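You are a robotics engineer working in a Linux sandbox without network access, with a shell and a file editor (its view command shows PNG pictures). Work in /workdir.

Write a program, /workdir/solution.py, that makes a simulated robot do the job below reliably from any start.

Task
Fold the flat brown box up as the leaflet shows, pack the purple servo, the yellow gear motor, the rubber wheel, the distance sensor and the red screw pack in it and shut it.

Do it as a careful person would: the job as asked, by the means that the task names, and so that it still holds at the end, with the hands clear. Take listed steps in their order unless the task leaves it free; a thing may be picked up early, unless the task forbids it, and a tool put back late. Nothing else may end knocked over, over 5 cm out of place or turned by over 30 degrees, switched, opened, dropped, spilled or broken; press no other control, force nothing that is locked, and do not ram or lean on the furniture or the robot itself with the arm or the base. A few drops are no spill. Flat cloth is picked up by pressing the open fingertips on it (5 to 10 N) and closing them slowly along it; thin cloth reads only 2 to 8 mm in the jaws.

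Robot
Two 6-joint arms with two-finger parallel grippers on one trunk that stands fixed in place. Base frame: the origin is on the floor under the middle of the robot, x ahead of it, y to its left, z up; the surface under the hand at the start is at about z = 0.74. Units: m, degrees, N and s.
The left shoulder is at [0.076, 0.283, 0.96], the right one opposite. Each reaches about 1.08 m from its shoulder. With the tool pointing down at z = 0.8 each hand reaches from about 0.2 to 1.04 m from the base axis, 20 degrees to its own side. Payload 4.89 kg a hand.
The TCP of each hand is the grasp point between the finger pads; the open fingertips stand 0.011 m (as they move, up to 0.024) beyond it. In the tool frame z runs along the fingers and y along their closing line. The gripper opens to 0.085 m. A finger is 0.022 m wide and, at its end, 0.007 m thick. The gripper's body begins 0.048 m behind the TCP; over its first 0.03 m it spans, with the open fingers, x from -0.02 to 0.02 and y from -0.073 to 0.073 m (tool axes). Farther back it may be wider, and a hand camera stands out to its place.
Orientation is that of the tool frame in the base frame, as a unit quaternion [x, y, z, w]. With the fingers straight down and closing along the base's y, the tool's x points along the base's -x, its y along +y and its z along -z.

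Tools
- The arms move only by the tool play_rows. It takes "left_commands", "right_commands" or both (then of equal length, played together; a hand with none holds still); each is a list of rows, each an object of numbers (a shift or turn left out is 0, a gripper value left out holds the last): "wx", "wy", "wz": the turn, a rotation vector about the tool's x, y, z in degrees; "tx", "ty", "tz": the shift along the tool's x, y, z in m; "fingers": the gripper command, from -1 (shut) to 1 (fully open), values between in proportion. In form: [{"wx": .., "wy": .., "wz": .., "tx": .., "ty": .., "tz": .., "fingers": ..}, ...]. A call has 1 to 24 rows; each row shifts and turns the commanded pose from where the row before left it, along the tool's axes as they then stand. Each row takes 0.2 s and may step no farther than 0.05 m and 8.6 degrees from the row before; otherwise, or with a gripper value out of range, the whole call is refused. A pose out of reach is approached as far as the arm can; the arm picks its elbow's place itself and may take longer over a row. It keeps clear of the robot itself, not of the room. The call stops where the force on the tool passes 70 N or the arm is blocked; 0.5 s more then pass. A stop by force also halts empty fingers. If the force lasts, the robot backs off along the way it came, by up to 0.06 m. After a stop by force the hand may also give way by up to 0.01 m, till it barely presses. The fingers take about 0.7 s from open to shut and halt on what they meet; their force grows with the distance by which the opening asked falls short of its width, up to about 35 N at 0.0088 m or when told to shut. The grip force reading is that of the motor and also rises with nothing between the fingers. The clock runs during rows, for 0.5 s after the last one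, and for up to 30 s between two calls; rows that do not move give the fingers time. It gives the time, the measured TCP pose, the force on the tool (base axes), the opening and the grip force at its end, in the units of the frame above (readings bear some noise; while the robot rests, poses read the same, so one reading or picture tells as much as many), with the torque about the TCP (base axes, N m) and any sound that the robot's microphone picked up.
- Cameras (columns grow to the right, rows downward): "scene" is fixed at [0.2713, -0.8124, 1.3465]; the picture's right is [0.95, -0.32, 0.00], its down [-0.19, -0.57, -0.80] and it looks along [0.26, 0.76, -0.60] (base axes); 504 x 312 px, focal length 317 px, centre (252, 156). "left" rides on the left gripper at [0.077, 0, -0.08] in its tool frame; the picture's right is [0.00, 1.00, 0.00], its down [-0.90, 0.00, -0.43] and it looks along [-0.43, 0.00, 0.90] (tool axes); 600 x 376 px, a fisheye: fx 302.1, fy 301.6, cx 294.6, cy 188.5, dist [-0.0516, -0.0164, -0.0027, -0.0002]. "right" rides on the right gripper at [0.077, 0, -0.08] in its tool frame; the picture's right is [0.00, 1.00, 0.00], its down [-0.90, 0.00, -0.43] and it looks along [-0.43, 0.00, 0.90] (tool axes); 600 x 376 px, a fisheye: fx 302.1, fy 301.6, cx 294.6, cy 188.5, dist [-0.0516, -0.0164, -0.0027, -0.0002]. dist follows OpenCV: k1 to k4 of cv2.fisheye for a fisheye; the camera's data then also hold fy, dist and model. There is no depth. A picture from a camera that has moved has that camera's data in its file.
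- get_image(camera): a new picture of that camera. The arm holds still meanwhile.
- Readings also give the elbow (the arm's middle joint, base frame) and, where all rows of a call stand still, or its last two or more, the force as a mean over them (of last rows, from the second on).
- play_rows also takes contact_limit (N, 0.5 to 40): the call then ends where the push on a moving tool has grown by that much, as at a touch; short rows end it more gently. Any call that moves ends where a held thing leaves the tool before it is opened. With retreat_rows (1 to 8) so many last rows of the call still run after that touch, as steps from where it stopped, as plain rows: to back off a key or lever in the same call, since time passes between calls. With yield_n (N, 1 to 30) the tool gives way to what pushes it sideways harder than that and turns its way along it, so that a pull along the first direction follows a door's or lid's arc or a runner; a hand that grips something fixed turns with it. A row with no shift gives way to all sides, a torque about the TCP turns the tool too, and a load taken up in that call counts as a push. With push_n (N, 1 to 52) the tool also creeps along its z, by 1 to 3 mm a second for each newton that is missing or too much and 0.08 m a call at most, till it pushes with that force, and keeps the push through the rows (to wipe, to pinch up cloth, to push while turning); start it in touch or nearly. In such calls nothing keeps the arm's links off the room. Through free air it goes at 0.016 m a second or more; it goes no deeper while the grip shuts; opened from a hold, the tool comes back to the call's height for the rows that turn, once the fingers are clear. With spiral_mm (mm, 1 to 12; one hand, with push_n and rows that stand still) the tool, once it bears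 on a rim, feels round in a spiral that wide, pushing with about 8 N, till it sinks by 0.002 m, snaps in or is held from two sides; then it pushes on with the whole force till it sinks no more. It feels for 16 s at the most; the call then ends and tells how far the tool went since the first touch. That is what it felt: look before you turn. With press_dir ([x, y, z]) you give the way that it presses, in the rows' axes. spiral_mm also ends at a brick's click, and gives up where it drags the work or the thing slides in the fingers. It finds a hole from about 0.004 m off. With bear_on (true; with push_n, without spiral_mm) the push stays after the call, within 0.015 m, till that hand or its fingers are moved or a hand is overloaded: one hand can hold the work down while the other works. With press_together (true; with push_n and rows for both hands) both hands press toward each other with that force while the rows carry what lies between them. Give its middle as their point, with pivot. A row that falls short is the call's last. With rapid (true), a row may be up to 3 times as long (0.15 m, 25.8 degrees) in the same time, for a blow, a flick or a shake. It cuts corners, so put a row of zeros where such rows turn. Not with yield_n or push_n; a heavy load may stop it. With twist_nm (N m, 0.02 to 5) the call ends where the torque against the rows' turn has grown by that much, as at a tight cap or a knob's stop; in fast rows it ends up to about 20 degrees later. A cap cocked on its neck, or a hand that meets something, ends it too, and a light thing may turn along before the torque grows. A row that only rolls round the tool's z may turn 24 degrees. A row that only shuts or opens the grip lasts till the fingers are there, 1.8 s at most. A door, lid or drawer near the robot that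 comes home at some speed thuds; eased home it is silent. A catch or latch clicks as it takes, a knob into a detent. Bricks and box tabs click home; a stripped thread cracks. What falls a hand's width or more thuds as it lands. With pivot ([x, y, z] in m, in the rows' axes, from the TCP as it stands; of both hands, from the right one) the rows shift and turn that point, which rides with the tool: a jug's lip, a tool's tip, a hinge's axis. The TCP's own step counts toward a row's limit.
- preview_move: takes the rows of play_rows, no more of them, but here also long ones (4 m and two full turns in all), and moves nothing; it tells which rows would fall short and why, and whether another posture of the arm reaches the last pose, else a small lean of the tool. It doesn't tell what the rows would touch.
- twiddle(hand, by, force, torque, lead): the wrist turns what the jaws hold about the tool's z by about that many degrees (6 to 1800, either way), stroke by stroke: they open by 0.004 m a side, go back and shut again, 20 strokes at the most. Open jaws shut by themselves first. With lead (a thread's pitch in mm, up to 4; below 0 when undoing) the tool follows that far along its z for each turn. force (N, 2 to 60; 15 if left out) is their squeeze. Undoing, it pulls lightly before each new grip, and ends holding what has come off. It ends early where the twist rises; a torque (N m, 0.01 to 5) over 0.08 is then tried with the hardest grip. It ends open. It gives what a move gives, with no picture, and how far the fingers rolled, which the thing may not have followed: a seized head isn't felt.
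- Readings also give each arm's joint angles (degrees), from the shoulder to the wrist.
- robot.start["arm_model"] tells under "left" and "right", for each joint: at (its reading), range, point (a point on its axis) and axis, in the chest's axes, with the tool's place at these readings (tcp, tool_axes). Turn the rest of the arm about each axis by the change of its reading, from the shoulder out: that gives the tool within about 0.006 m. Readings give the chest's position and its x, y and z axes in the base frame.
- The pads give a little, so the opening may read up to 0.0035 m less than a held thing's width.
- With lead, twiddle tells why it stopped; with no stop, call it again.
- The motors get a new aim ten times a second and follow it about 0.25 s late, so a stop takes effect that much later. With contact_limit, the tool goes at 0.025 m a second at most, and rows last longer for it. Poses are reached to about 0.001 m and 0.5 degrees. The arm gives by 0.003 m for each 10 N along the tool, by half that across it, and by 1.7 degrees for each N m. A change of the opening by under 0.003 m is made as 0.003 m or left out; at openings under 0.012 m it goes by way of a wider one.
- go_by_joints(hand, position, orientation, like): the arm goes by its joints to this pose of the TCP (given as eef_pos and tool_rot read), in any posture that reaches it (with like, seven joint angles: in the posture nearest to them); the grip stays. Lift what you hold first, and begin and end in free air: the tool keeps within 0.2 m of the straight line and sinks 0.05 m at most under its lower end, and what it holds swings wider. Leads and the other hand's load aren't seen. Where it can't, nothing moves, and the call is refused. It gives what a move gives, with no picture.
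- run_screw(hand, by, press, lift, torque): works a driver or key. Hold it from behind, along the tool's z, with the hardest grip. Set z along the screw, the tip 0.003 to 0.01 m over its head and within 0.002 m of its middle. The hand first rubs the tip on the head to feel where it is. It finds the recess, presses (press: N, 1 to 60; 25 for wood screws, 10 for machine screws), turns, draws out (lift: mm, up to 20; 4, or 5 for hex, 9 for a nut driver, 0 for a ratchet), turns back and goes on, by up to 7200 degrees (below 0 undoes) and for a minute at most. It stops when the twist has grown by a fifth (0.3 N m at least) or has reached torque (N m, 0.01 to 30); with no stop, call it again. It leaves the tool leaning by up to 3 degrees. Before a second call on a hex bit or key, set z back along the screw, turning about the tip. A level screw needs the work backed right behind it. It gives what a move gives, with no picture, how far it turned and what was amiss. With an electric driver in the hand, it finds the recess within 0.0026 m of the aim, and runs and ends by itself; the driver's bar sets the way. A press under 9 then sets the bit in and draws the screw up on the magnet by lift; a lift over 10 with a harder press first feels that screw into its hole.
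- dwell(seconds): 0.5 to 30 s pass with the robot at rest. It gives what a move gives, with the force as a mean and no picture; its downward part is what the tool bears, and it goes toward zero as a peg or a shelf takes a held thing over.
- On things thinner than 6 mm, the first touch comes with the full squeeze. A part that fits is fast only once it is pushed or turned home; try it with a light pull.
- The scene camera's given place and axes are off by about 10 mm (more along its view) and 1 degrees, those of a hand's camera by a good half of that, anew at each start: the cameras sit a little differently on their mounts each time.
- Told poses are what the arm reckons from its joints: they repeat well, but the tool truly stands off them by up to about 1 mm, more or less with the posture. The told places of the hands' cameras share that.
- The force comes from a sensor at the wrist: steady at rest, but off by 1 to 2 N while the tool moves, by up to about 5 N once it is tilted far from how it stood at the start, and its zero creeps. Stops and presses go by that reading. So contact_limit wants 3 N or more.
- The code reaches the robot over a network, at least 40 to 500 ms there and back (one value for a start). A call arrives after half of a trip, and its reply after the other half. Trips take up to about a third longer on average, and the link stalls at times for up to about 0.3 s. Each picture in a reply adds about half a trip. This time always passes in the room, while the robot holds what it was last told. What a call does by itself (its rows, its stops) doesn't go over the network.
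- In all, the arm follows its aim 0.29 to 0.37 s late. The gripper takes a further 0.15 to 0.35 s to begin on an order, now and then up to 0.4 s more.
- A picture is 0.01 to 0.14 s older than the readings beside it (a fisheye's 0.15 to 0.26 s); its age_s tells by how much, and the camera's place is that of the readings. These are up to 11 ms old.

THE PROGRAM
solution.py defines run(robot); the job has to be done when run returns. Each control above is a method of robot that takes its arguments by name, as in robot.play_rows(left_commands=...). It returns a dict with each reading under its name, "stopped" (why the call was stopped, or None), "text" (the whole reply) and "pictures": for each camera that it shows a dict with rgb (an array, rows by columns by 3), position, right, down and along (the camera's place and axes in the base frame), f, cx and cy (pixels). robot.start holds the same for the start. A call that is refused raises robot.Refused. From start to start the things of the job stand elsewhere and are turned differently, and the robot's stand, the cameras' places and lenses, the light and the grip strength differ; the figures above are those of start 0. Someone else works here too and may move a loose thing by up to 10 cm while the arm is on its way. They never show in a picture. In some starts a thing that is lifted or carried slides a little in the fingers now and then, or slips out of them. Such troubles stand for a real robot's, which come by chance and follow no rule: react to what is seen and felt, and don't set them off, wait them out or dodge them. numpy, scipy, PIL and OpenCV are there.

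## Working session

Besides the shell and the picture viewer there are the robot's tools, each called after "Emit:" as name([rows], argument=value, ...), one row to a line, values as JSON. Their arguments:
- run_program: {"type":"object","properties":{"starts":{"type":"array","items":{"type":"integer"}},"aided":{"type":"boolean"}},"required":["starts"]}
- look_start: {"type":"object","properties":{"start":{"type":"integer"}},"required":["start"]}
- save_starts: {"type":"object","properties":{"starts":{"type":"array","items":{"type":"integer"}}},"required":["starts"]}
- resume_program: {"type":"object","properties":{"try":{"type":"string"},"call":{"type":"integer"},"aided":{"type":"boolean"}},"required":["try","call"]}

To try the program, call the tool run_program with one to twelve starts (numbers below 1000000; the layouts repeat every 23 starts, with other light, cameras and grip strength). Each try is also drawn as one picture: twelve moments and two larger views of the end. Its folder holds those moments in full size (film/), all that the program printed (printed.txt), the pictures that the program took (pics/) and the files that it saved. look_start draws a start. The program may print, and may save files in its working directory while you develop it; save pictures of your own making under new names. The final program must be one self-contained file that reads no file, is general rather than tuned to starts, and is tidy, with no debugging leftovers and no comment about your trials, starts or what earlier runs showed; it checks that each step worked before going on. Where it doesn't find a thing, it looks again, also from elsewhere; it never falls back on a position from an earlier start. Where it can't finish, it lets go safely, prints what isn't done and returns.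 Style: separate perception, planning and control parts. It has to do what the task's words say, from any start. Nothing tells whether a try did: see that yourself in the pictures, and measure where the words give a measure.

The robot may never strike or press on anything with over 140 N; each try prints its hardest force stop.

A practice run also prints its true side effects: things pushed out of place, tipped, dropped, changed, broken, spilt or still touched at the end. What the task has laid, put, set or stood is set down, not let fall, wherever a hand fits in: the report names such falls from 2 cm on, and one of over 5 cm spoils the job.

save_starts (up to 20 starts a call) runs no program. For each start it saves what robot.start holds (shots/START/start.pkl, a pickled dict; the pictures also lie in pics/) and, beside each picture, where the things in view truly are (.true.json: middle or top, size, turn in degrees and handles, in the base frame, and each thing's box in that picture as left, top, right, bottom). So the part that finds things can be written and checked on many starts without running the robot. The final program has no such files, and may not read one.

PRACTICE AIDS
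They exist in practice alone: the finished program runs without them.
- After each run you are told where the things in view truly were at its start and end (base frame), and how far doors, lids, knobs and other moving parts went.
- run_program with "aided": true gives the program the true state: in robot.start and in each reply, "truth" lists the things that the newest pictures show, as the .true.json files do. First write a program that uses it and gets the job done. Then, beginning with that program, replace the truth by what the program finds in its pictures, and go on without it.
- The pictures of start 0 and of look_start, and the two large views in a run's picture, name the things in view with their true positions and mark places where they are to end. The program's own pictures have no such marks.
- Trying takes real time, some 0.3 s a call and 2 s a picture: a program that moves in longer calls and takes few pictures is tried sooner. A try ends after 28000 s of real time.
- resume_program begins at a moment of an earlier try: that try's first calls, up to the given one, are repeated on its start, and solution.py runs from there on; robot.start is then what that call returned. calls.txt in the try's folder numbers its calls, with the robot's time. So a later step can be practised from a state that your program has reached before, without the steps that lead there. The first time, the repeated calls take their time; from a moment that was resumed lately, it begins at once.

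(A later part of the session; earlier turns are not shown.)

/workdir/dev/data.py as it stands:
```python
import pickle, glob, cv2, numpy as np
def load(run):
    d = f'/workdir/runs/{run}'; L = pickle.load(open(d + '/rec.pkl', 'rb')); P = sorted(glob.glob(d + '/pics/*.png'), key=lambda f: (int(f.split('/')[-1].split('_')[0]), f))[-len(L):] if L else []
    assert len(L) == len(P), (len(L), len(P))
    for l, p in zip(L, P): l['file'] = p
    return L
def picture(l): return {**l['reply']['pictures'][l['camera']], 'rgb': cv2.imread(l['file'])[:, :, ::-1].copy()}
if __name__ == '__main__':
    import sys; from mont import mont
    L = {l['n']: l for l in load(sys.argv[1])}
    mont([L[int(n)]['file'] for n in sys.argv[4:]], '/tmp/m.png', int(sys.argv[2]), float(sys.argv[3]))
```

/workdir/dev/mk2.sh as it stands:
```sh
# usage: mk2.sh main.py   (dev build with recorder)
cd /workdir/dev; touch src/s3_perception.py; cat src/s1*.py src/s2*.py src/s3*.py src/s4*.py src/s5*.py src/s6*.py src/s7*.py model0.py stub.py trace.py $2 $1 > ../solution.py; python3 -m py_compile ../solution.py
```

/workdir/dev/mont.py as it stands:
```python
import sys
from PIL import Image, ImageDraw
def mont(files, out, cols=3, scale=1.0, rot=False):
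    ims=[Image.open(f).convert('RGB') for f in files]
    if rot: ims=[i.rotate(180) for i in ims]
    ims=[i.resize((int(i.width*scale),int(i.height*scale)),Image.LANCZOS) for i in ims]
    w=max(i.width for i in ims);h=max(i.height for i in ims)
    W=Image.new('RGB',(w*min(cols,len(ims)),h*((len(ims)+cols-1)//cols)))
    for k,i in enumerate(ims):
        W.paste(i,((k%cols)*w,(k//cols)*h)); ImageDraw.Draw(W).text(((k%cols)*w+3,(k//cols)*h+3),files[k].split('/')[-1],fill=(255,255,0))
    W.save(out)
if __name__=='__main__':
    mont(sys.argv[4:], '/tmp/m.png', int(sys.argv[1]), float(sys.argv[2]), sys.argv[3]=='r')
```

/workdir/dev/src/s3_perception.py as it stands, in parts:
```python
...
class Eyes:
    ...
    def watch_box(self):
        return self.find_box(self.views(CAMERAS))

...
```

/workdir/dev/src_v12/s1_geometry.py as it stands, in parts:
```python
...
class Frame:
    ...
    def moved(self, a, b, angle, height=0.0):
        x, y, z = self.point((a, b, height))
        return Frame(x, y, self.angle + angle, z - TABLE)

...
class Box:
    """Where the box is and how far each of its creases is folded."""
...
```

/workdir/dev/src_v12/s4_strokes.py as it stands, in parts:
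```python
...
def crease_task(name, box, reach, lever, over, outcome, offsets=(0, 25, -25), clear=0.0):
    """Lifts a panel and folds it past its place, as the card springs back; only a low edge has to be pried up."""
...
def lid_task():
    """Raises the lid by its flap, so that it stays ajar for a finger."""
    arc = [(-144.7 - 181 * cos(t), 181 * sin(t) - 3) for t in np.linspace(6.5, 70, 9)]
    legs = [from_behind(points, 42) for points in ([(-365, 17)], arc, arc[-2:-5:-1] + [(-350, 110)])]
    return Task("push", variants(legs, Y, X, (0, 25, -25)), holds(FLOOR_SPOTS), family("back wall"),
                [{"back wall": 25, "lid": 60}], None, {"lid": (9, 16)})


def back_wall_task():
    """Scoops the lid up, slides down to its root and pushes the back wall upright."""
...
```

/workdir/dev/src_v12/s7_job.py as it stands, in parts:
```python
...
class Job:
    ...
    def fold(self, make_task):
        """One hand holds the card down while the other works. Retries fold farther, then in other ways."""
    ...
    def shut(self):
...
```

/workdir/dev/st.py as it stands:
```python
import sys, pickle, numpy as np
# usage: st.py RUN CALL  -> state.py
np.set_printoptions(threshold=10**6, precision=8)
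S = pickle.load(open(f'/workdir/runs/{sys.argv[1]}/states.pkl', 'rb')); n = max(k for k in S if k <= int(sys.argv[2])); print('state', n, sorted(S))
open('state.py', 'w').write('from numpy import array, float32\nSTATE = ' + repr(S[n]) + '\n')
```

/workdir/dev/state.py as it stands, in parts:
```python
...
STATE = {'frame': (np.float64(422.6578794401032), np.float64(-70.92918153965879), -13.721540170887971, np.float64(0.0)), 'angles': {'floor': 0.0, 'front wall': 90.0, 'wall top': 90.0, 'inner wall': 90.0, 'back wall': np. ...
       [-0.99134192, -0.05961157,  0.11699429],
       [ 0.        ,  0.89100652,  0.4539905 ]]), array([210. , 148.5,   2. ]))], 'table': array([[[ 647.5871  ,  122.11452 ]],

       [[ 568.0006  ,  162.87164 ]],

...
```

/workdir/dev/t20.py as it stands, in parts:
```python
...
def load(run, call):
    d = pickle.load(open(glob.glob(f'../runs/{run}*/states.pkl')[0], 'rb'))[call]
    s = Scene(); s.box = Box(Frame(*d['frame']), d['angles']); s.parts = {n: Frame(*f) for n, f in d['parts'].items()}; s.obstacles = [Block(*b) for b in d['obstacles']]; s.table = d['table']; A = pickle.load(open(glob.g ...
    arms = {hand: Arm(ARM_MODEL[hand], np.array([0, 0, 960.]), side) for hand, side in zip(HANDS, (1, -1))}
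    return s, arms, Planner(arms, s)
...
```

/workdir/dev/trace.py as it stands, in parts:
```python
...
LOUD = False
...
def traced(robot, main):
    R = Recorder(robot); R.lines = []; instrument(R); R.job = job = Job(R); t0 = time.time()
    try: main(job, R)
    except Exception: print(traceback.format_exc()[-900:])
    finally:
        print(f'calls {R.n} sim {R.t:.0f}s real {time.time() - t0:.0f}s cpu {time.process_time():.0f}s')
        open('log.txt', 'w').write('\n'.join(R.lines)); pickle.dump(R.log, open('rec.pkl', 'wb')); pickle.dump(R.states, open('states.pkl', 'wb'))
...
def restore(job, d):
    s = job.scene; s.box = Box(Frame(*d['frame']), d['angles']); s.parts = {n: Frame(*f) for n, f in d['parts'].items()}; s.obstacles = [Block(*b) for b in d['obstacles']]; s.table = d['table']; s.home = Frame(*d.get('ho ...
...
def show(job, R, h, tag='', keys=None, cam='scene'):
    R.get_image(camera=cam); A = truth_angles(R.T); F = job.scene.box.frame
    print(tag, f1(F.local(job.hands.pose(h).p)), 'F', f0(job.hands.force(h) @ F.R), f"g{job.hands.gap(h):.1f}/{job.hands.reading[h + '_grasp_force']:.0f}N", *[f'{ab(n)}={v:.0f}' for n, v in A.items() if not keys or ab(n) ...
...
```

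```bash
cd /workdir/dev; cat stub.py | head -60; ./lg 081_start364 339 420 120
```

```text
# dev: truth-fed eyes
from scipy.optimize import least_squares
def short(n):
    n = n[15:].replace('left', 'far').replace('right', 'near').replace('lid wing', 'wing').replace('lid flap', 'flap')
    return n
def leaflet_block(F):
    return Block(F.point([0, -96.5 + 67.4, 132.5]), F.R @ turn(X, 63), np.array([210, 148.5, 2.]))
def truth_frame(T):
    P, Q = [], []
    for n, t in T.items():
        if n == 'flat brown box': P.append((0, 0)); Q.append(t['centre'][:2])
        if short(n) in ('far side', 'near side', 'front wall', 'back wall'): P.append(PANELS[short(n)].hinge); Q.append(t['pivot'][:2])
    if 'flat brown box' not in T: return None
    yaw = T['flat brown box']['yaw']; P = np.array(P, float); Q = np.array(Q) * 1000
    f = lambda x: np.r_[(P @ turn(Z, x[2])[:2, :2].T + x[:2] - Q).ravel(), wrap(x[2] + 180 - yaw)]
    x = least_squares(f, [*Q[0], yaw - 180]).x
    return Frame(x[0], x[1], wrap(x[2]))
def truth_angles(T):
    A = {short(n): t['now'] for n, t in T.items() if n.startswith('flat') and 'now' in t}
    f, l, F = T.get('flat brown box lid flap'), T.get('flat brown box lid'), truth_frame(T)
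    if f and F and f.get('seen', 0) > (l or {}).get('seen', -1):
        w = T.get('flat brown box back wall'); fresh = w and w.get('seen', 0) >= f.get('seen', 0) - 3
        def res(x):
            B = Box(F).folded({'back wall': x[0], 'lid': x[1]})
            return np.r_[B.points('flap', [0, -302.7, 1.5])[0] - np.array(f['pivot']) * 1000, (1 if fresh else .01) * (x[0] - A.get('back wall', 0))]
        A['back wall'], A['lid'] = least_squares(res, [A.get('back wall', 0), 30]).x
    return A
def truth_part(t): return Frame(t['centre'][0] * 1000, t['centre'][1] * 1000, t['yaw'], t['foot_top_z'][0] * 1000 - TABLE)
#340 box moved 1 e1.0,-0.4,-0.1
  341 l 4r 25.0,-230.4,61.9 F 0,1,-1 g0.0 
  342 l 7r 25.2,-230.7,13.9 F 0,1,-1 g0.0 
  343 l 10rP 25.2,-230.7,6.1 F -8,10,45 g0.0 
  344 l 4rP 25.2,-230.8,6.2 F -0,-0,44 g0.0 
  345 r 4r 144.1,-270.5,61.8 F -1,-2,0 g0.0 
  346 r 8r 145.2,-271.3,9.0 F -1,-2,0 g0.0 
  347 r 2r 145.2,-271.1,4.4 F -0,-3,-0 g0.0 
  348 r 14r 144.6,-271.5,1.2 F -4,-2,8 g0.0 
  349 r 5r 145.0,-271.6,1.3 F -2,-2,2 g0.0 
  350 r 8r 137.6,-271.4,1.7 F 16,-1,1 g0.0 
  351 r 7r 125.1,-271.7,32.2 F 10,0,2 g0.0 
#351 cut fw 11/12
  352 r 12r 63.4,-271.6,15.5 F -0,-3,4 g0.0 
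  353 r 12r 121.8,-271.3,30.4 F -1,-2,0 g0.0 
  354 r 5r 120.8,-271.1,130.1 F -1,-2,-1 g0.0 
  355 l 4r 22.5,-228.4,6.9 F 2,-1,3 g0.0 
  356 l 6r 22.0,-228.3,128.2 F 0,1,-2 g0.0 
#359 box moved 3 e1.1,0.2,0.0
#359 684s BAD fw=79/81 e1.1,0.2,0.0
  360 l 3r 24.9,-230.6,129.8 F 1,1,-2 g0.0 
  361 r 3r 144.0,-270.3,130.8 F -1,-2,-0 g0.0 
#364 box moved 0 e1.1,0.2,0.0
  365 l 4r 25.1,-229.7,62.2 F 1,1,-1 g0.0 
  366 l 7r 24.7,-229.9,13.8 F 0,1,-1 g0.0 
  367 l 10rP 25.1,-230.2,6.0 F -9,10,44 g0.0 
  368 l 4rP 25.0,-230.2,6.2 F 2,-2,44 g0.0 
  369 r 4r 144.0,-269.6,61.5 F -0,-2,0 g0.0 
  370 r 8r 143.8,-270.2,8.5 F -1,-2,-0 g0.0 
  371 r 7r 120.7,-270.3,30.0 F -1,-2,-0 g0.0 
  372 r 13r 60.9,-270.7,7.2 F 0,-1,13 g0.0 
  373 r 12r 109.9,-270.4,40.6 F -1,-2,-0 g0.0 
  374 r 5r 109.5,-270.1,129.5 F -0,-2,0 g0.0 
  375 l 4r 22.1,-226.7,7.1 F 2,-0,1 g0.0 
  376 l 6r 21.3,-226.5,128.2 F 0,1,-2 g0.0 
#379 box moved 4 e0.4,0.7,0.4
#379 722s fw=89/91 e0.4,0.7,0.4
  380 l 17r 0.7,83.8,130.0 F 1,-0,-1 g0.0 
  381 r 7r 136.8,-396.3,329.4 F -0,-1,-1 g0.0 
  382 l 1r 0.8,83.7,130.0 F 1,-0,-1 g40.1 
#385 box moved 1 e1.6,-0.4,-0.2
  386 l 4r 0.5,83.5,62.1 F 0,0,-0 g40.1 
  387 l 5r 0.4,83.6,31.7 F 1,-0,0 g40.1 
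  388 l 1r 0.4,83.6,31.7 F 1,0,1 g9.5 
  389 l 13r 50.2,163.9,31.7 F -0,-0,-1 g9.5 
  390 l 1r 0.2,83.9,31.7 F 0,-1,-1 g40.5 
  391 l 5r -0.1,83.8,130.3 F 0,-1,-1 g40.5 
#394 box moved 2 e0.6,-0.2,-0.0
#394 drag left 50,80,0
  395 r 19r 24.6,-229.3,130.9 F -2,-2,-1 g0.0 
  396 l 10r -144.6,-206.1,128.6 F 1,1,-1 g40.5 
  397 l 1r -144.5,-206.1,128.6 F 1,1,-1 g0.0 
#400 box moved 1 e0.7,-0.5,-0.2
  401 r 4r 25.0,-229.8,62.2 F -3,-1,0 g0.0 
  402 r 7r 25.3,-229.7,13.9 F -3,-2,0 g0.0 
  403 r 10rP 25.8,-229.9,6.5 F -9,-1,44 g0.0 
  404 r 3rP 25.8,-229.9,6.4 F -3,-0,46 g0.0 
  405 l 4r -143.8,-205.9,62.6 F 0,1,-1 g0.0 
  406 l 8r -144.1,-205.6,9.1 F 1,1,-1 g0.0 
  407 l 2r -144.1,-205.5,4.9 F -0,1,-1 g0.0 
  408 l 14r -144.1,-205.1,0.8 F -1,2,3 g0.0 
  409 l 8r -138.3,-205.0,0.9 F -21,3,7 g0.0 
  410 l 7r -126.2,-205.0,31.4 F -9,1,1 g0.0 
  411 l 13r -59.8,-204.3,10.2 F 1,1,3 g0.0 
  412 l 12r -109.6,-204.1,42.3 F 1,1,-2 g0.0 
  413 l 5r -109.8,-204.4,130.7 F 0,1,-2 g0.0 
  414 r 4r 22.5,-229.9,18.1 F -2,-2,0 g0.0 
  415 r 6r 21.9,-230.1,130.1 F -2,-2,-1 g0.0 
#418 box moved 0 e0.8,-0.6,-0.3
#418 821s nw=85/87 e0.8,-0.6,-0.3
  419 r 9r 0.2,-366.0,130.0 F -3,-1,-1 g0.0 
  420 l 19r 0.3,-229.7,130.1 F 1,1,-1 g0.0 
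```

```bash
cd /workdir/dev; export OMP_NUM_THREADS=1; python3 st.py 081_start364 379; cat > m_x.py <<'EOF'
def main(job, R):
    global LOUD; LOUD = True
    restore(job, STATE)
    job.scene.box = Box(job.scene.box.frame.moved(50, 80, 0), job.scene.box.angles)
    job.eyes.watch_box()
    offsets = (0, 16, -16, 32, -32)
    job.fold(lambda box, more: crease_task('near wing', box, 43.5, 33, 182 + more, (84, 91), offsets))
    job.fold(lambda box, more: crease_task("flap", box, 45.3, 34, 102 + more, (40, 51)))
    job.fold(lambda *_: lid_task())
    job.fold(lambda *_: back_wall_task())
    show(job, R, 'left')
    job.shut()
def run(robot): traced(robot, main)
EOF
sh mk2.sh m_x.py state.py
```

```text
state 379 [33, 62, 83, 122, 141, 160, 179, 198, 217, 240, 264, 295, 315, 334, 359, 379, 418, 442, 463, 484, 503, 523, 541, 558, 574]
```

Emit:
resume_program(try="081_start364", call=394, aided=true)

```text
start 364: the program ran to its end; ended at 1074 s after 147 calls; force stops 0; side effects: none; picture: runs/083_start364/film.png
truly, at the start (base frame, m): flat brown box middle [0.395, -0.163, 0.741], turned 166.0 degrees; purple servo middle [0.494, 0.146, 0.75], turned 19.0 degrees; flat brown box inside top [0.395, -0.164, 0.743], turned 166.0 degrees; yellow gear motor middle [0.368, 0.157, 0.749], turned -20.0 degrees; rubber wheel middle [0.646, 0.122, 0.749], turned -114.0 degrees; distance sensor middle [0.566, 0.162, 0.749], turned 142.0 degrees; red screw pack middle [0.5, 0.071, 0.749], turned -171.0 degrees; box leaflet middle [0.637, -0.346, 0.873], turned -95.0 degrees; flat brown box left side middle [0.505, -0.189, 0.741], turned to -0.0 degrees (shut 90.0, open 0.0); flat brown box left front ear middle [0.532, -0.08, 0.741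], turned to -0.0 degrees (shut 90.0, open 0.0); flat brown box left back ear middle [0.479, -0.299, 0.741], turned to 0.0 degrees (shut 90.0, open 0.0); door lever middle [0.922, 0.411, 1.021], turned to -0.0 degrees (shut 0.0, open 40.0); flat brown box front wall middle [0.422, -0.053, 0.741], turned to -0.0 degrees (shut 90.0, open 0.0); flat brown box wall top middle [0.429, -0.024, 0.741], turned to -0.0 degrees (shut 90.0, open 0.0); flat brown box back wall middle [0.369, -0.273, 0.741], turned to -0.0 degrees (shut 90.0, open 0.0); flat brown box inner wall middle [0.436, 0.005, 0.741], turned to -0.0 degrees (shut 90.0, open 0.0)
truly, at the end (base frame, m): purple servo middle [0.494, 0.146, 0.75], turned 19.0 degrees; yellow gear motor middle [0.368, 0.157, 0.749], turned -20.0 degrees; rubber wheel middle [0.646, 0.122, 0.749], turned -114.0 degrees; distance sensor middle [0.566, 0.162, 0.749], turned 142.0 degrees; red screw pack middle [0.5, 0.071, 0.749], turned -171.0 degrees; flat brown box wall top middle [0.447, 0.025, 0.795], turned to 82.6 degrees (shut 90.0, open 0.0); flat brown box lid middle [0.43, -0.062, 0.793], turned to 90.7 degrees (shut 90.0, open 0.0); flat brown box lid flap middle [0.446, 0.018, 0.77], turned to 89.5 degrees (shut 90.0, open 0.0); flat brown box inner wall middle [0.446, 0.021, 0.769], turned to 96.6 degrees (shut 90.0, open 0.0); flat brown box front wall middle [0.448, 0.028, 0.768], turned to 89.5 degrees (shut 90.0, open 0.0); flat brown box left lid wing middle [0.51, -0.075, 0.773], turned to 90.9 degrees (shut 90.0, open 0.0); flat brown box right lid wing middle [0.35, -0.043, 0.773], turned to 90.7 degrees (shut 90.0, open 0.0); flat brown box left side middle [0.516, -0.074, 0.768], turned to 89.3 degrees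 (shut 90.0, open 0.0); flat brown box right side middle [0.346, -0.04, 0.768], turned to 91.2 degrees (shut 90.0, open 0.0); flat brown box back wall middle [0.414, -0.142, 0.768], turned to 90.0 degrees (shut 90.0, open 0.0); box leaflet middle [0.637, -0.346, 0.873], turned -95.0 degrees
truly, parts that move: flat brown box left side turns from 90 (shut) to 0 (open) degrees: -0 at the start, -0 to 161.1 on the way, 89.3 at the end; flat brown box left front ear turns from 90 (shut) to 0 (open) degrees: -0 at the start, -76 to 145.9 on the way, 89.6 at the end; flat brown box left back ear turns from 90 (shut) to 0 (open) degrees: 0 at the start, -76 to 160 on the way, 89.8 at the end; door lever turns from 0 (shut) to 40 (open) degrees: -0 at the start, -0 to -0 on the way, -0 at the end; flat brown box front wall turns from 90 (shut) to 0 (open) degrees: -0 at the start, -0.1 to 90.2 on the way, 89.5 at the end; flat brown box wall top turns from 90 (shut) to 0 (open) degrees: -0 at the start, -0 to 118.4 on the way, 82.6 at the end; flat brown box back wall turns from 90 (shut) to 0 (open) degrees: -0 at the start, -0.2 to 90.5 on the way, 90 at the end; flat brown box inner wall turns from 90 (shut) to 0 (open) degrees: -0 at the start, -0 to 109.3 on the way, 96.6 at the end
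#17 drag left 0,0,-10
#43 866s nw=93/91 e1.0,-0.1,0.2
#68 921s f=49/50 e0.7,0.1,0.2
#88 958s l=16/16 e0.9,-0.1,-0.2
#109 1001s bw=36/-0 l=27/30 e0.4,-0.5,-0.7
 -2.4,0.0,130.1 F -0,2,-2 g0.0/22N wt=82 iw=97 fw=90 ffe=90 nfe=90 fs=89 ns=91 fbe=84 nbe=88 bw=-0 fw=91 l=30 nw=91 f=49
#126 box moved 32 e1.3,-0.1,0.0
#139 box moved 30 e1.1,-0.9,0.1
#139 1059s bw=90/90 l=93/91 e1.1,-0.9,0.1
calls 147 sim 1074s real 258s cpu 38s
```

```bash
cd /workdir/dev; cat ed.py; grep -E '^ plan|^#' ../runs/081_start367/log.txt | cut -c1-160 | grep -v 'box moved [0-4] ' | tail -32; echo; grep -E '^ plan|^#' ../runs/081_start369/log.txt | cut -c1-160 | grep -v 'box moved [0-4] ' | tail -36
```

```text
def sub(p, pairs):
    s=open(p).read()
    for a,b in pairs:
        assert s.count(a) >= 1, (p, a)
        s=s.replace(a,b)
    open(p,'w').write(s)
def cut(p, start, end, new):
    s=open(p).read(); i=s.index(start); j=s.index(end, i) if end else len(s)
    open(p,'w').write(s[:i]+new+s[j:])
S1,S2,S3,S4,S5,S6,S7=['/workdir/dev/src/'+n for n in ('s1_geometry.py','s2_arm.py','s3_perception.py','s4_strokes.py','s5_planner.py','s6_control.py','s7_job.py')]
#232 cut wt 4/7
#240 503s BAD fw=1/0 wt=37/37 iw=0/3 e-0.7,-1.9,0.1
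 plan wt l at 0,215,8 z0.3,0.0,-0.9 aid 0,-50 z0.4,-0.0,-0.9
#259 538s fw=0/0 wt=69/66 iw=0/3 e-1.1,-1.4,0.1
 plan fw l at -25,202,7 z0.0,0.0,-1.0 aid -25,0 z-0.3,0.3,-0.9
#283 586s fw=46/46 e-0.5,-1.2,-0.2
 plan nfe l at -0,114,63 z-0.0,-0.8,-0.6 aid 0,-50 z-0.3,0.3,-0.9
#316 643s fw=87/90 wt=103/81 iw=76/98 e0.1,-1.7,-0.1
 plan fbe r at 81,-123,13 z0.2,0.2,-1.0 aid 0,30 z-0.0,-0.4,-0.9
#337 692s fbe=90/88 e-0.8,-1.4,0.0
 plan nbe r at -81,-123,13 z-0.2,0.2,-1.0 aid 0,30 z-0.0,-0.4,-0.9
#357 737s nbe=89/88 e-0.3,-1.3,-0.1
 plan fw l at 144,-206,9 z0.0,-0.3,-0.9 aid -50,-230 z0.3,0.3,-0.9
#372 cut fw 6/12
#380 782s BAD fw=44/47 e-0.8,-0.7,-0.1
 plan fw l at 144,-206,9 z0.0,-0.3,-0.9 aid -50,-230 z0.3,0.3,-0.9
#400 816s fw=89/91 e-1.0,-0.1,-0.1
#416 drag left -50,-40,0
 plan nw r at -144,-254,9 z0.0,0.3,-0.9 aid 50,-230 z-0.0,-0.4,-0.9
#433 cut nw 11/12
#441 box moved 5 e-1.2,-0.4,0.5
#441 922s BAD nw=81/81 e-1.2,-0.4,0.5
 plan nw r at -144,-238,9 z0.0,0.3,-0.9 aid 50,-230 z-0.0,-0.4,-0.9
#461 959s nw=89/91 e-1.6,0.3,0.6
 plan f r at 25,-366,7 z0.0,0.0,-1.0 aid 25,-170 z-0.0,-0.4,-0.9
#484 1004s f=46/49 e-1.4,1.3,0.6
 plan l r at 25,-365,17 z0.0,0.7,-0.7 aid 0,-50 z-0.0,-0.4,-0.9
#504 1045s BAD l=7/17 e-1.0,-1.3,-0.1
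#504 TROUBLE the arms have no room for it
#525 TROUBLE the arms have no room for it
#535 TROUBLE the arms have no room for it
#556 TROUBLE the arms have no room for it

#145 275s ffe=77/77 e0.3,0.3,-0.1
 plan nfe l at -144,99,13 z-0.2,-0.2,-1.0 aid 0,-50 z-0.3,0.3,-0.9
#156 cut nfe 8/17
#164 308s BAD nfe=5/6 e0.8,-0.3,-0.1
 plan nfe l at -123,120,13 z-0.0,-0.3,-1.0 aid 0,-25 z0.0,0.4,-0.9
#183 338s nfe=76/76 e0.5,-0.3,-0.1
 plan fbe r at 146,-96,13 z0.2,0.2,-1.0 aid 0,0 z-0.0,-0.4,-0.9
#194 cut fbe 11/17
#202 371s BAD fbe=-3/14 e1.0,0.3,-0.3
 plan fbe r at 130,-115,13 z0.0,0.3,-1.0 aid 0,-25 z-0.0,-0.4,-0.9
#221 403s fbe=56/57 e0.6,-0.7,-0.2
 plan nbe r at -147,-96,13 z-0.3,0.1,-1.0 aid 0,55 z-0.3,-0.3,-0.9
#232 cut nbe 13/17
#241 441s nbe=52/35 e0.9,-1.1,-0.1
#257 drag left -25,-0,0
 plan wt l at -12,214,9 z-0.3,0.0,-0.9 aid 0,-50 z-0.3,0.3,-0.9
#275 cut wt 6/7
#283 517s BAD fw=0/0 wt=23/20 iw=0/3 e0.4,-0.2,-0.1
 plan wt l at -12,215,8 z0.3,0.0,-0.9 aid 0,-50 z0.0,0.4,-0.9
#303 555s fw=2/2 wt=69/64 iw=0/6 e0.1,-0.9,-0.2
 plan fw l at -25,202,9 z-0.3,0.0,-0.9 aid -25,-50 z0.0,0.4,-0.9
#327 600s fw=38/47 e0.5,-0.0,-0.4
 plan nfe l at -0,114,63 z-0.0,-0.8,-0.6 aid 0,-50 z-0.3,0.3,-0.9
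#361 661s fw=92/90 wt=89/81 iw=86/98 e2.0,0.5,-0.4
 plan fbe r at 81,-123,13 z0.2,0.2,-1.0 aid 0,30 z-0.0,-0.4,-0.9
#373 cut fbe 16/17
#381 702s fbe=85/84 e0.0,-0.3,-0.2
 plan nbe r at -100,-126,13 z-0.2,0.2,-1.0 aid 0,30 z-0.0,-0.4,-0.9
#391 TROUBLE the right hand is blocked
 plan nbe r at -99,-126,13 z-0.2,0.2,-1.0 aid 0,30 z-0.0,-0.4,-0.9
#415 TROUBLE the right hand is blocked
 plan nbe r at -99,-126,13 z-0.2,0.2,-1.0 aid 0,30 z-0.0,-0.4,-0.9
#438 TROUBLE the right hand is blocked
#467 drag left 25,40,20
#467 TROUBLE the arms find no free way
#476 TROUBLE the arms find no free way
```

```bash
cd /workdir/dev; ./lg 081_start369 381 440 130; P=../runs/081_start369/pics; python3 - <<'EOF'
import pickle
L = pickle.load(open('/workdir/runs/081_start369/rec.pkl','rb'))
import os
pics = sorted(f for f in os.listdir('/workdir/runs/081_start369/pics') if f.endswith('png') and not f.startswith('000'))
for l, f in zip(L, pics):
    if 236 < l['n'] < 242 or 378 < l['n'] < 412:
        T = {t['name']: t for t in l['reply'].get('truth', [])}
        print(l['n'], l['camera'], f, [(n[15:], t['now']) for n, t in T.items() if 'right back ear' in n or 'right side' in n])
EOF
```

```text
#381 box moved 3 e0.0,-0.3,-0.2
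#381 702s fbe=85/84 e0.0,-0.3,-0.2
  382 r 13r -98.5,-126.4,129.3 F 1,-0,-0 g0.0 
#385 box moved 1 e0.3,0.0,-0.2
  386 l 4r -0.4,29.7,61.8 F -0,-1,2 g0.0 
  387 l 7r -0.6,29.9,13.2 F 0,0,1 g0.0 
  388 l 10rP -0.4,29.8,6.7 F -7,8,45 g0.0 
  389 l 4rP -0.4,29.8,6.8 F 0,0,44 g0.0 
  390 r 4r -101.1,-126.4,62.6 F 0,-0,0 g0.0 
  391 r 8r -101.1,-127.7,55.6 F 0,-1,1 g0.0 stopped in row 3 (right hand): the force on the tool changed by as much as was asked; 
#391 TROUBLE the right hand is blocked
  392 r 8r -98.4,-126.2,129.2 F 0,-0,-0 g0.0 
  393 r 2r -98.5,-126.6,129.3 F 0,-0,-1 g0.0 
  394 l 14r -1.7,32.0,127.1 F -0,-0,0 g0.0 
  395 l 2r -1.7,31.9,130.2 F -0,0,0 g0.0 
  397 l 13r 67.5,418.9,330.7 F 0,-1,-0 g0.0 
  398 r 19r 17.8,-178.3,329.5 F -0,0,0 g0.0 
  401 l 6r 201.3,328.6,330.6 F -0,0,0 g0.0 
  402 r 6r 168.4,-51.0,329.0 F -0,-1,0 g0.0 
#404 box moved 2 e0.1,-1.4,-0.4
  405 l 12r -0.7,31.7,128.4 F -0,-0,1 g0.0 
  406 r 11r -99.2,-127.0,131.2 F 1,0,-0 g0.0 
#409 box moved 2 e-0.3,-0.5,-0.2
  410 l 4r 0.5,29.7,62.4 F -1,-0,2 g0.0 
  411 l 7r 0.6,29.9,14.2 F -0,-1,1 g0.0 
  412 l 10rP 0.6,29.4,6.9 F -8,9,46 g0.0 
  413 l 4rP 0.6,29.4,7.0 F 2,-2,46 g0.0 
  414 r 4r -99.9,-126.0,62.0 F 1,-0,-0 g0.0 
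  415 r 8r -99.9,-126.6,54.0 F 0,-0,0 g0.0 stopped in row 3 (right hand): the force on the tool changed by as much as was asked; t
#415 TROUBLE the right hand is blocked
  416 r 8r -99.2,-127.3,131.1 F 0,-0,-1 g0.0 
  417 l 14r -0.9,30.3,125.4 F -0,0,1 g0.0 
  418 l 2r -1.2,30.4,129.7 F -0,0,0 g0.0 
  420 l 13r 73.0,418.2,329.9 F -0,-0,-0 g0.0 
  421 r 13r 20.0,-179.5,329.3 F -0,-0,-0 g0.0 
  424 l 5r 205.3,326.9,330.8 F 0,-1,0 g0.0 
  425 r 6r 169.3,-51.2,329.6 F -0,-0,1 g0.0 
#427 box moved 2 e0.4,-1.3,-0.3
  428 l 12r -0.5,30.3,129.6 F -0,-0,1 g0.0 
  429 r 10r -97.6,-126.9,129.2 F 1,-0,-0 g0.0 
#432 box moved 2 e0.3,-0.6,-0.0
  433 l 4r 0.8,30.1,62.6 F -1,-0,1 g0.0 
  434 l 7r 0.7,29.6,13.3 F -0,-0,1 g0.0 
  435 l 10rP 0.7,29.5,6.9 F -8,8,45 g0.0 
  436 l 4rP 0.6,29.5,7.0 F 3,-3,44 g0.0 
  437 r 4r -99.6,-126.1,62.0 F 0,-0,-0 g0.0 
  438 r 8r -99.9,-126.8,54.1 F 1,-0,-1 g0.0 stopped in row 3 (right hand): the force on the tool changed by as much as was asked; 
#438 TROUBLE the right hand is blocked
  439 r 8r -97.8,-126.8,128.7 F 1,0,-1 g0.0 
  440 r 2r -97.8,-127.2,130.3 F 1,-0,-1 g0.0 
239 scene 268_scene.png [('right back ear', 35.1), ('right side', 43.1)]
240 left 269_left.png [('right back ear', 35.1), ('right side', 43.1)]
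241 right 270_right.png [('right back ear', 35.1), ('right side', 43.1)]
379 scene 411_scene.png [('right side', 45.4)]
380 left 412_left.png [('right side', 45.4)]
381 right 413_right.png [('right side', 45.4)]
383 scene 415_scene.png [('right back ear', 34.8), ('right side', 45.4)]
384 left 416_left.png [('right back ear', 34.8), ('right side', 45.4)]
385 right 417_right.png [('right back ear', 34.8), ('right side', 45.4)]
396 scene 428_scene.png [('right back ear', 30.7), ('right side', 50.0)]
399 left 431_left.png [('right back ear', 30.7), ('right side', 50.0)]
400 right 432_right.png [('right back ear', 30.7), ('right side', 50.0)]
403 left 435_left.png [('right back ear', 30.7)]
404 right 436_right.png [('right back ear', 30.7)]
407 scene 439_scene.png [('right back ear', 30.7), ('right side', 50.0)]
408 left 440_left.png [('right back ear', 30.7), ('right side', 50.0)]
409 right 441_right.png [('right back ear', 30.7), ('right side', 50.0)]
```

```bash
cd /workdir/dev; grep -E '^ plan|^#' ../runs/081_start369/log.txt | cut -c1-160 | grep -v 'box moved [0-4] ' | head -16; python3 - <<'EOF'
import pickle
L = pickle.load(open('/workdir/runs/081_start369/rec.pkl','rb'))
last = None
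for l in L:
    T = {t['name']: t for t in l['reply'].get('truth', [])}
    v = [(n[15:], t['now']) for n, t in T.items() if 'right' in n and 'wing' not in n]
    if v and v != last: print(l['n'], l['camera'], v)
    last = v or last
EOF
./lg 081_start369 146 241 110 | grep -E ' l |cut|nbe|nfe' | head -40; ./lg 081_start369 222 241 110; P=../runs/081_start369/pics; python3 mont.py 3 1 n $P/268_scene.png $P/269_left.png $P/270_right.png $P/415_scene.png $P/416_left.png $P/417_right.png
```

```text
#33 59s @431,-229,4 e-0.2,-0.9,-0.1 leaf -4,9,0 ser -1,0,-2 mot 0,0,1 whe -0,-1,0 sen 1,2,-1 pac -1,-0,1
 plan fs l at 158,0,9 z0.0,-0.3,-0.9 aid -50,0 z0.3,-0.3,-0.9
#49 slip
#62 129s fs=80/80 e-0.5,-1.1,0.2
 plan ns l at -158,55,9 z-0.0,-0.3,-0.9 aid 25,55 z-0.3,0.3,-0.9
#79 cut ns 2/12
#87 178s BAD ns=26/26 e0.2,0.4,-0.0
 plan ns l at -158,55,9 z-0.0,-0.3,-0.9 aid 25,55 z-0.3,0.3,-0.9
#107 211s ns=81/81 e-0.2,0.6,0.0
 plan ffe l at 145,98,13 z0.2,-0.2,-1.0 aid 0,0 z0.3,0.3,-0.9
#118 cut ffe 5/17
#126 245s BAD ffe=-5/-4 e0.1,-0.4,0.1
 plan ffe l at 131,114,13 z0.0,-0.3,-1.0 aid 0,0 z0.0,0.4,-0.9
#145 275s ffe=77/77 e0.3,0.3,-0.1
 plan nfe l at -144,99,13 z-0.2,-0.2,-1.0 aid 0,-50 z-0.3,0.3,-0.9
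#156 cut nfe 8/17
8 left [('right back ear', 0.0), ('right side', -0.0)]
22 left [('right side', -0.0), ('right back ear', 0.0), ('right front ear', -0.0)]
25 right [('right back ear', 0.0), ('right side', -0.0)]
29 right [('right side', -0.0), ('right back ear', 0.0), ('right front ear', -0.0)]
31 scene [('right back ear', 0.0)]
37 scene [('right side', -0.0), ('right front ear', -0.0), ('right back ear', 0.0)]
60 scene [('right side', 0.1), ('right front ear', 0.0), ('right back ear', 0.1)]
67 scene [('right front ear', 0.0), ('right side', 0.1)]
85 scene [('right front ear', 0.0), ('right side', 26.5)]
105 scene [('right front ear', -25.5), ('right side', 80.8), ('right back ear', -29.1)]
110 scene [('right side', 80.8), ('right back ear', -29.1), ('right front ear', -25.5)]
143 scene [('right side', 80.7), ('right back ear', -29.1)]
148 scene [('right front ear', -25.5), ('right side', 80.7), ('right back ear', -29.1)]
162 scene [('right front ear', 6.0), ('right side', 80.8), ('right back ear', -29.1)]
181 scene [('right front ear', 76.1), ('right side', 80.8), ('right back ear', -29.1)]
186 scene [('right side', 80.8), ('right front ear', 76.1)]
187 left [('right side', 80.8), ('right front ear', 76.1), ('right back ear', -29.1)]
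188 right [('right side', 80.8), ('right front ear', 76.1)]
200 scene [('right side', 80.8), ('right front ear', 76.0)]
205 scene [('right side', 80.8), ('right front ear', 76.0), ('right back ear', -29.1)]
219 scene [('right side', 80.8), ('right front ear', 75.9), ('right back ear', -29.0)]
224 scene [('right back ear', -29.0), ('right front ear', 75.9), ('right side', 80.8)]
239 scene [('right back ear', 35.1), ('right front ear', 75.8), ('right side', 43.1)]
246 scene [('right front ear', 75.8), ('right side', 43.1), ('right back ear', 35.1)]
255 scene [('right front ear', 75.7), ('right side', 43.4), ('right back ear', 35.0)]
262 scene [('right back ear', 35.0), ('right side', 43.4)]
281 scene [('right back ear', 35.0), ('right front ear', 75.7)]
287 scene [('right back ear', 35.0), ('right side', 43.5), ('right front ear', 75.7)]
301 scene [('right back ear', 35.0), ('right front ear', 75.9), ('right side', 44.7)]
306 scene [('right back ear', 35.0), ('right side', 44.7), ('right front ear', 75.9)]
325 scene [('right back ear', 34.9), ('right front ear', 75.8), ('right side', 46.9)]
332 scene [('right front ear', 75.8), ('right back ear', 34.9)]
359 scene [('right front ear', 122.8), ('right back ear', 34.9)]
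365 scene [('right front ear', 122.8), ('right side', 45.4)]
383 scene [('right back ear', 34.8), ('right front ear', 122.8), ('right side', 45.4)]
396 scene [('right back ear', 30.7), ('right front ear', 125.5), ('right side', 50.0)]
399 left [('right back ear', 30.7), ('right side', 50.0)]
403 left [('right back ear', 30.7)]
407 scene [('right back ear', 30.7), ('right front ear', 125.5), ('right side', 50.0)]
419 scene [('right back ear', 26.5), ('right front ear', 129.8), ('right side', 57.7)]
422 left [('right back ear', 26.5), ('right side', 57.7)]
426 left [('right back ear', 26.5)]
430 scene [('right back ear', 26.5), ('right front ear', 129.8), ('right side', 57.7)]
443 scene [('right back ear', 26.6), ('right front ear', 132.1), ('right side', 62.0)]
446 left [('right back ear', 26.6), ('right side', 62.0)]
450 left [('right back ear', 26.6)]
456 scene [('right front ear', 132.1), ('right side', 62.0), ('right back ear', 26.6)]
465 scene [('right front ear', 127.5), ('right side', 62.0), ('right back ear', 26.6)]
471 left [('right back ear', 26.6), ('right side', 62.0), ('right front ear', 127.5)]
475 left [('right back ear', 26.6)]
  146 l 13r -143.4,98.1,130.8 F 1,0,0 g0.0 
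  155 l 4r -145.0,99.2,61.9 F -0,0,1 g0.0 
  156 l 8r -144.9,99.5,13.2 F 0,-1,2 g0.0 
#156 cut nfe 8/17
  157 l 12r -77.3,123.0,12.7 F -0,0,0 g0.0 
  158 l 12r -145.3,99.5,13.6 F -0,1,-0 g0.0 
  159 l 6r -144.6,99.7,130.1 F 1,-0,1 g0.0 
#164 308s BAD nfe=5/6 e0.8,-0.3,-0.1
  165 l 3r -123.4,119.7,130.2 F -0,-0,1 g0.0 
  174 l 4r -123.5,119.7,61.5 F -0,-0,2 g0.0 
  175 l 8r -123.4,120.4,13.0 F -0,-0,1 g0.0 
  176 l 18r -56.5,56.3,13.1 F 1,0,2 g0.0 
  177 l 8r -56.9,108.8,13.4 F 1,-0,1 g0.0 
  178 l 6r -57.5,108.8,129.8 F 0,-0,1 g0.0 
#183 338s nfe=76/76 e0.5,-0.3,-0.1
  185 l 9r 1.1,-0.5,129.6 F -0,1,1 g0.0 
  189 l 4r -0.1,0.7,61.7 F -0,-1,2 g0.0 
  190 l 7r -0.3,0.7,13.4 F -0,0,2 g0.0 
  191 l 10rP 0.4,0.6,6.8 F -7,8,45 g0.0 
  192 l 4rP 0.3,0.7,6.9 F -0,-0,44 g0.0 
#194 cut fbe 11/17
  198 l 4r -3.6,3.3,9.2 F -0,-1,1 g0.0 
  199 l 6r -3.4,3.3,130.3 F -0,0,0 g0.0 
  203 l 3r 0.3,-24.7,130.4 F -0,0,1 g0.0 
  208 l 4r -0.4,-24.8,62.0 F -0,-1,1 g0.0 
  209 l 7r -0.2,-25.0,14.2 F -1,-0,2 g0.0 
  210 l 10rP 0.1,-25.0,6.7 F -6,9,44 g0.0 
  211 l 4rP 0.0,-25.0,6.8 F 1,-4,44 g0.0 
  217 l 4r -2.6,-21.3,8.4 F 1,-0,1 g0.0 
  218 l 6r -2.7,-21.0,130.4 F 0,-0,0 g0.0 
  222 l 9r -0.4,54.4,129.7 F 0,0,0 g0.0 
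  227 l 4r 0.5,55.0,62.2 F -0,0,1 g0.0 
  228 l 7r 0.6,54.8,13.5 F 0,-0,1 g0.0 
  229 l 10rP 1.0,54.7,6.7 F -11,9,46 g0.0 
  230 l 4rP 0.9,54.9,6.7 F 2,-3,44 g0.0 
#232 cut nbe 13/17
  237 l 4r -4.4,58.4,11.5 F 1,-0,0 g0.0 
  238 l 6r -4.6,58.5,130.7 F -0,-0,1 g0.0 
#241 441s nbe=52/35 e0.9,-1.1,-0.1
  222 l 9r -0.4,54.4,129.7 F 0,0,0 g0.0 
  223 r 13r -146.2,-95.2,130.5 F 1,0,-1 g0.0 
#226 box moved 1 e0.7,-1.0,-0.1
  227 l 4r 0.5,55.0,62.2 F -0,0,1 g0.0 
  228 l 7r 0.6,54.8,13.5 F 0,-0,1 g0.0 
  229 l 10rP 1.0,54.7,6.7 F -11,9,46 g0.0 
  230 l 4rP 0.9,54.9,6.7 F 2,-3,44 g0.0 
  231 r 4r -148.0,-95.6,63.0 F 0,0,-1 g0.0 
  232 r 8r -147.7,-96.7,14.2 F 0,0,-1 g0.0 
#232 cut nbe 13/17
  233 r 14r -59.6,-110.1,13.7 F -0,-0,-1 g0.0 
  234 r 14r -149.4,-98.3,17.4 F -9,-7,14 g0.0 
  235 r 4r -147.9,-96.0,38.6 F 1,0,-1 g0.0 
  236 r 5r -148.5,-96.1,130.3 F 0,-0,-1 g0.0 
  237 l 4r -4.4,58.4,11.5 F 1,-0,0 g0.0 
  238 l 6r -4.6,58.5,130.7 F -0,-0,1 g0.0 
#241 box moved 2 e0.9,-1.1,-0.1
#241 441s nbe=52/35 e0.9,-1.1,-0.1
```

View /tmp/m.png

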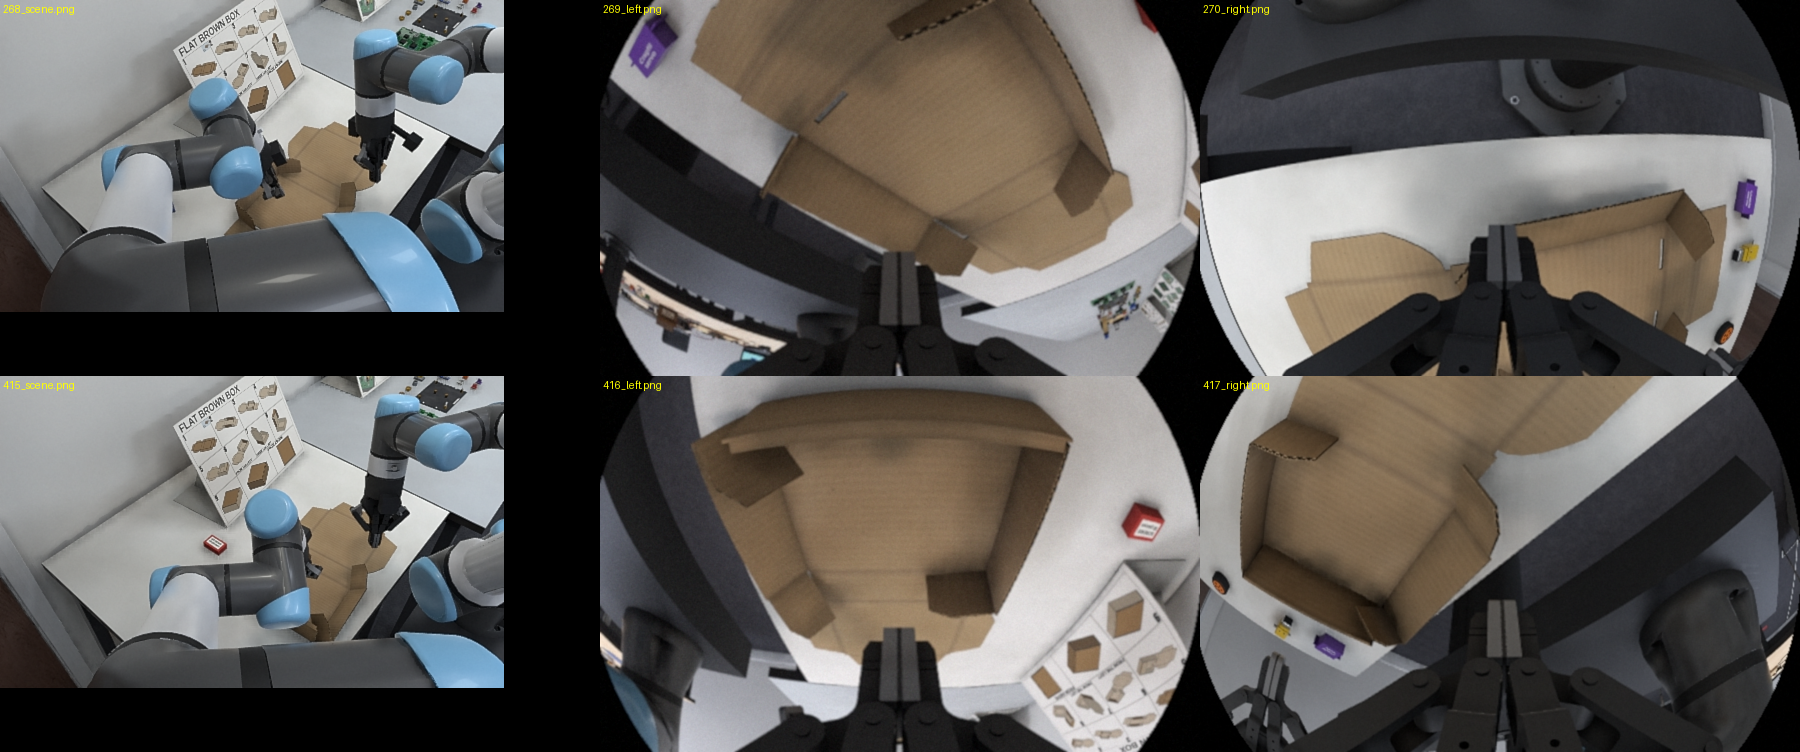

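```bash
cd /workdir/dev; cat off.py; cat t40.py | head -40
```

```text
import glob, pickle, time, sys
_src = ''.join(open(f).read() for f in sorted(glob.glob('/workdir/dev/src/s*.py'))) + open('/workdir/dev/model0.py').read() + open('/workdir/dev/stub.py').read()
open('/tmp/all.py', 'w').write(_src); exec(compile(_src, '/tmp/all.py', 'exec'))
import data
np.set_printoptions(suppress=True, linewidth=200, precision=2)
ARMS = {h: Arm(ARM_MODEL[h], np.array([0, 0, 960.]), s) for h, s in zip(HANDS, (1, -1))}
CAM_R = np.array([[0, 1, 0], [-0.9027, 0, -0.4303], [-0.4303, 0, 0.9027]]).T
def tool_of(pic):
    R = np.column_stack([pic[k] for k in ('right', 'down', 'along')]) @ CAM_R.T
    return Pose(pic['position'] * 1000 - R @ [77, 0, -80 - TIP], R)
def poses_at(L, k):
    if 'poses' in L[k]: return {h: Pose(*p) for h, p in L[k]['poses'].items()}, L[k]['gaps']
    P = dict(PARK); n = L[k]['n']
    for l in L[max(k - 2, 0):k + 3]:
        if abs(l['n'] - n) <= 2 and l['camera'] != 'scene': P[l['camera']] = tool_of(l['reply']['pictures'][l['camera']])
    return P, dict.fromkeys(HANDS, 0.)
def view_of(L, k, rig=TOLD_RIG):
    P, G = poses_at(L, k); c = L[k]['camera']
    C = [ARMS[h].body(*P[h], G[h])[0] for h in HANDS]; keep = np.concatenate([np.r_[np.zeros(len(RADIUS) - len(HAND_SPHERES), bool), HAND_SPHERES[:, 2] < 100] | (h != c) for h in HANDS])
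    return View(data.picture(L[k]), c, rig, np.concatenate(C)[keep], np.tile(RADIUS, 2)[keep] + np.where(np.repeat(HANDS, len(RADIUS)) == c, 2, 10)[keep])
def truth_at(L, k0, k1):
    T = {}
    for l in L[k0:k1]: T.update({t['name']: t for t in l['reply']['truth']})
    return T
def err(F, G): return np.array([*G.local(F.origin)[:2], wrap(F.angle - G.angle)])
def draw(v, box=None, ev=False):
    im = np.uint8(np.clip(v.rgb * 200, 0, 255))[:, :, ::-1].copy()
    if ev: im[v.evidence > 0] = im[v.evidence > 0] // 2 + (0, 100, 0); im[v.evidence < 0] = im[v.evidence < 0] // 2 + (100, 0, 0); im[~v.clear] //= 3
    for n in PANELS if box else []:
        cv2.polylines(im, [np.int32(16 * v.project(box.points(n, rim(n))))], True, (0, 0, 255), 1, cv2.LINE_AA, 4)
    return im
def tile(ims, cols=3, out='/tmp/m.png', s=1):
    h = max(i.shape[0] for i in ims); w = max(i.shape[1] for i in ims); W = np.zeros((h * -(-len(ims) // cols), w * cols, 3), np.uint8)
    for k, i in enumerate(ims): W[k // cols * h:, k % cols * w:][:i.shape[0], :i.shape[1]] = i
    cv2.imwrite(out, cv2.resize(W, None, fx=s, fy=s, interpolation=cv2.INTER_AREA))
RUNS = [f'054_start{s}' for s in (42, 32, 40, 35, 29)] + [f'053_start{s}' for s in (25, 41, 27)]

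def survey(run):
    L = data.load(run); N = next((k for k in range(1, len(L)) if L[k]['camera'] == 'scene'), len(L))
    return [view_of(L, k) for k in range(N)], truth_at(L, 0, N)
from off import *
SS=pickle.load(open('../runs/080_start348/states.pkl','rb')); S=SS[666]; F=Frame(*S['frame']); print(F.origin,F.angle)
task=shut_task()
L=data.load('080_start348'); l=[l for l in L if l['n']==673][0]; P={h:Pose(*p) for h,p in l['poses'].items()}
def pick(strokes,h): return min(strokes,key=lambda s:length(F.pose(s.legs[0][0]).p[:2]-P[h].p[:2])+100*np.abs(F.pose(s.legs[0][0]).R-P[h].R).sum())
st=pick(task.strokes,'right'); aid=pick(task.aids,'left')
ca,ra=ARMS['left'].body(*stacked([F.pose(aid.legs[1][0])]),0)
poses=[p for leg in st.legs for p in leg]
for k,p in enumerate(poses):
    q=F.pose(p); c,r=ARMS['right'].body(*stacked([q]),0); i,j=OWN_PAIRS; own=(length(c[0,i]-c[0,j])-PADDED[i]-PADDED[j]); m=own.argmin()
    d=length(c[0][:,None]-ca[0])-PADDED[:,None]-PADDED; a,b=np.unravel_index(d.argmin(),d.shape)
    print(k,p.p.round(),'room',r.round(),'own',own[m].round(),LINK_OF[i[m]],LINK_OF[j[m]],'other',d.min().round(),LINK_OF[a],LINK_OF[b],'roll',np.degrees(ARMS['right'].roll(*q)).round())
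print([poses.index(p) if 0 else None for p in []], len(poses), np.linspace(0, len(poses) - 1, 9).round())
l=[l for l in L if l['n']==673][0]; print(l['reply']['right_joint angles'] if 'right_joint angles' in l['reply'] else l['reply'].keys()); print(ARMS['right'].range)
```

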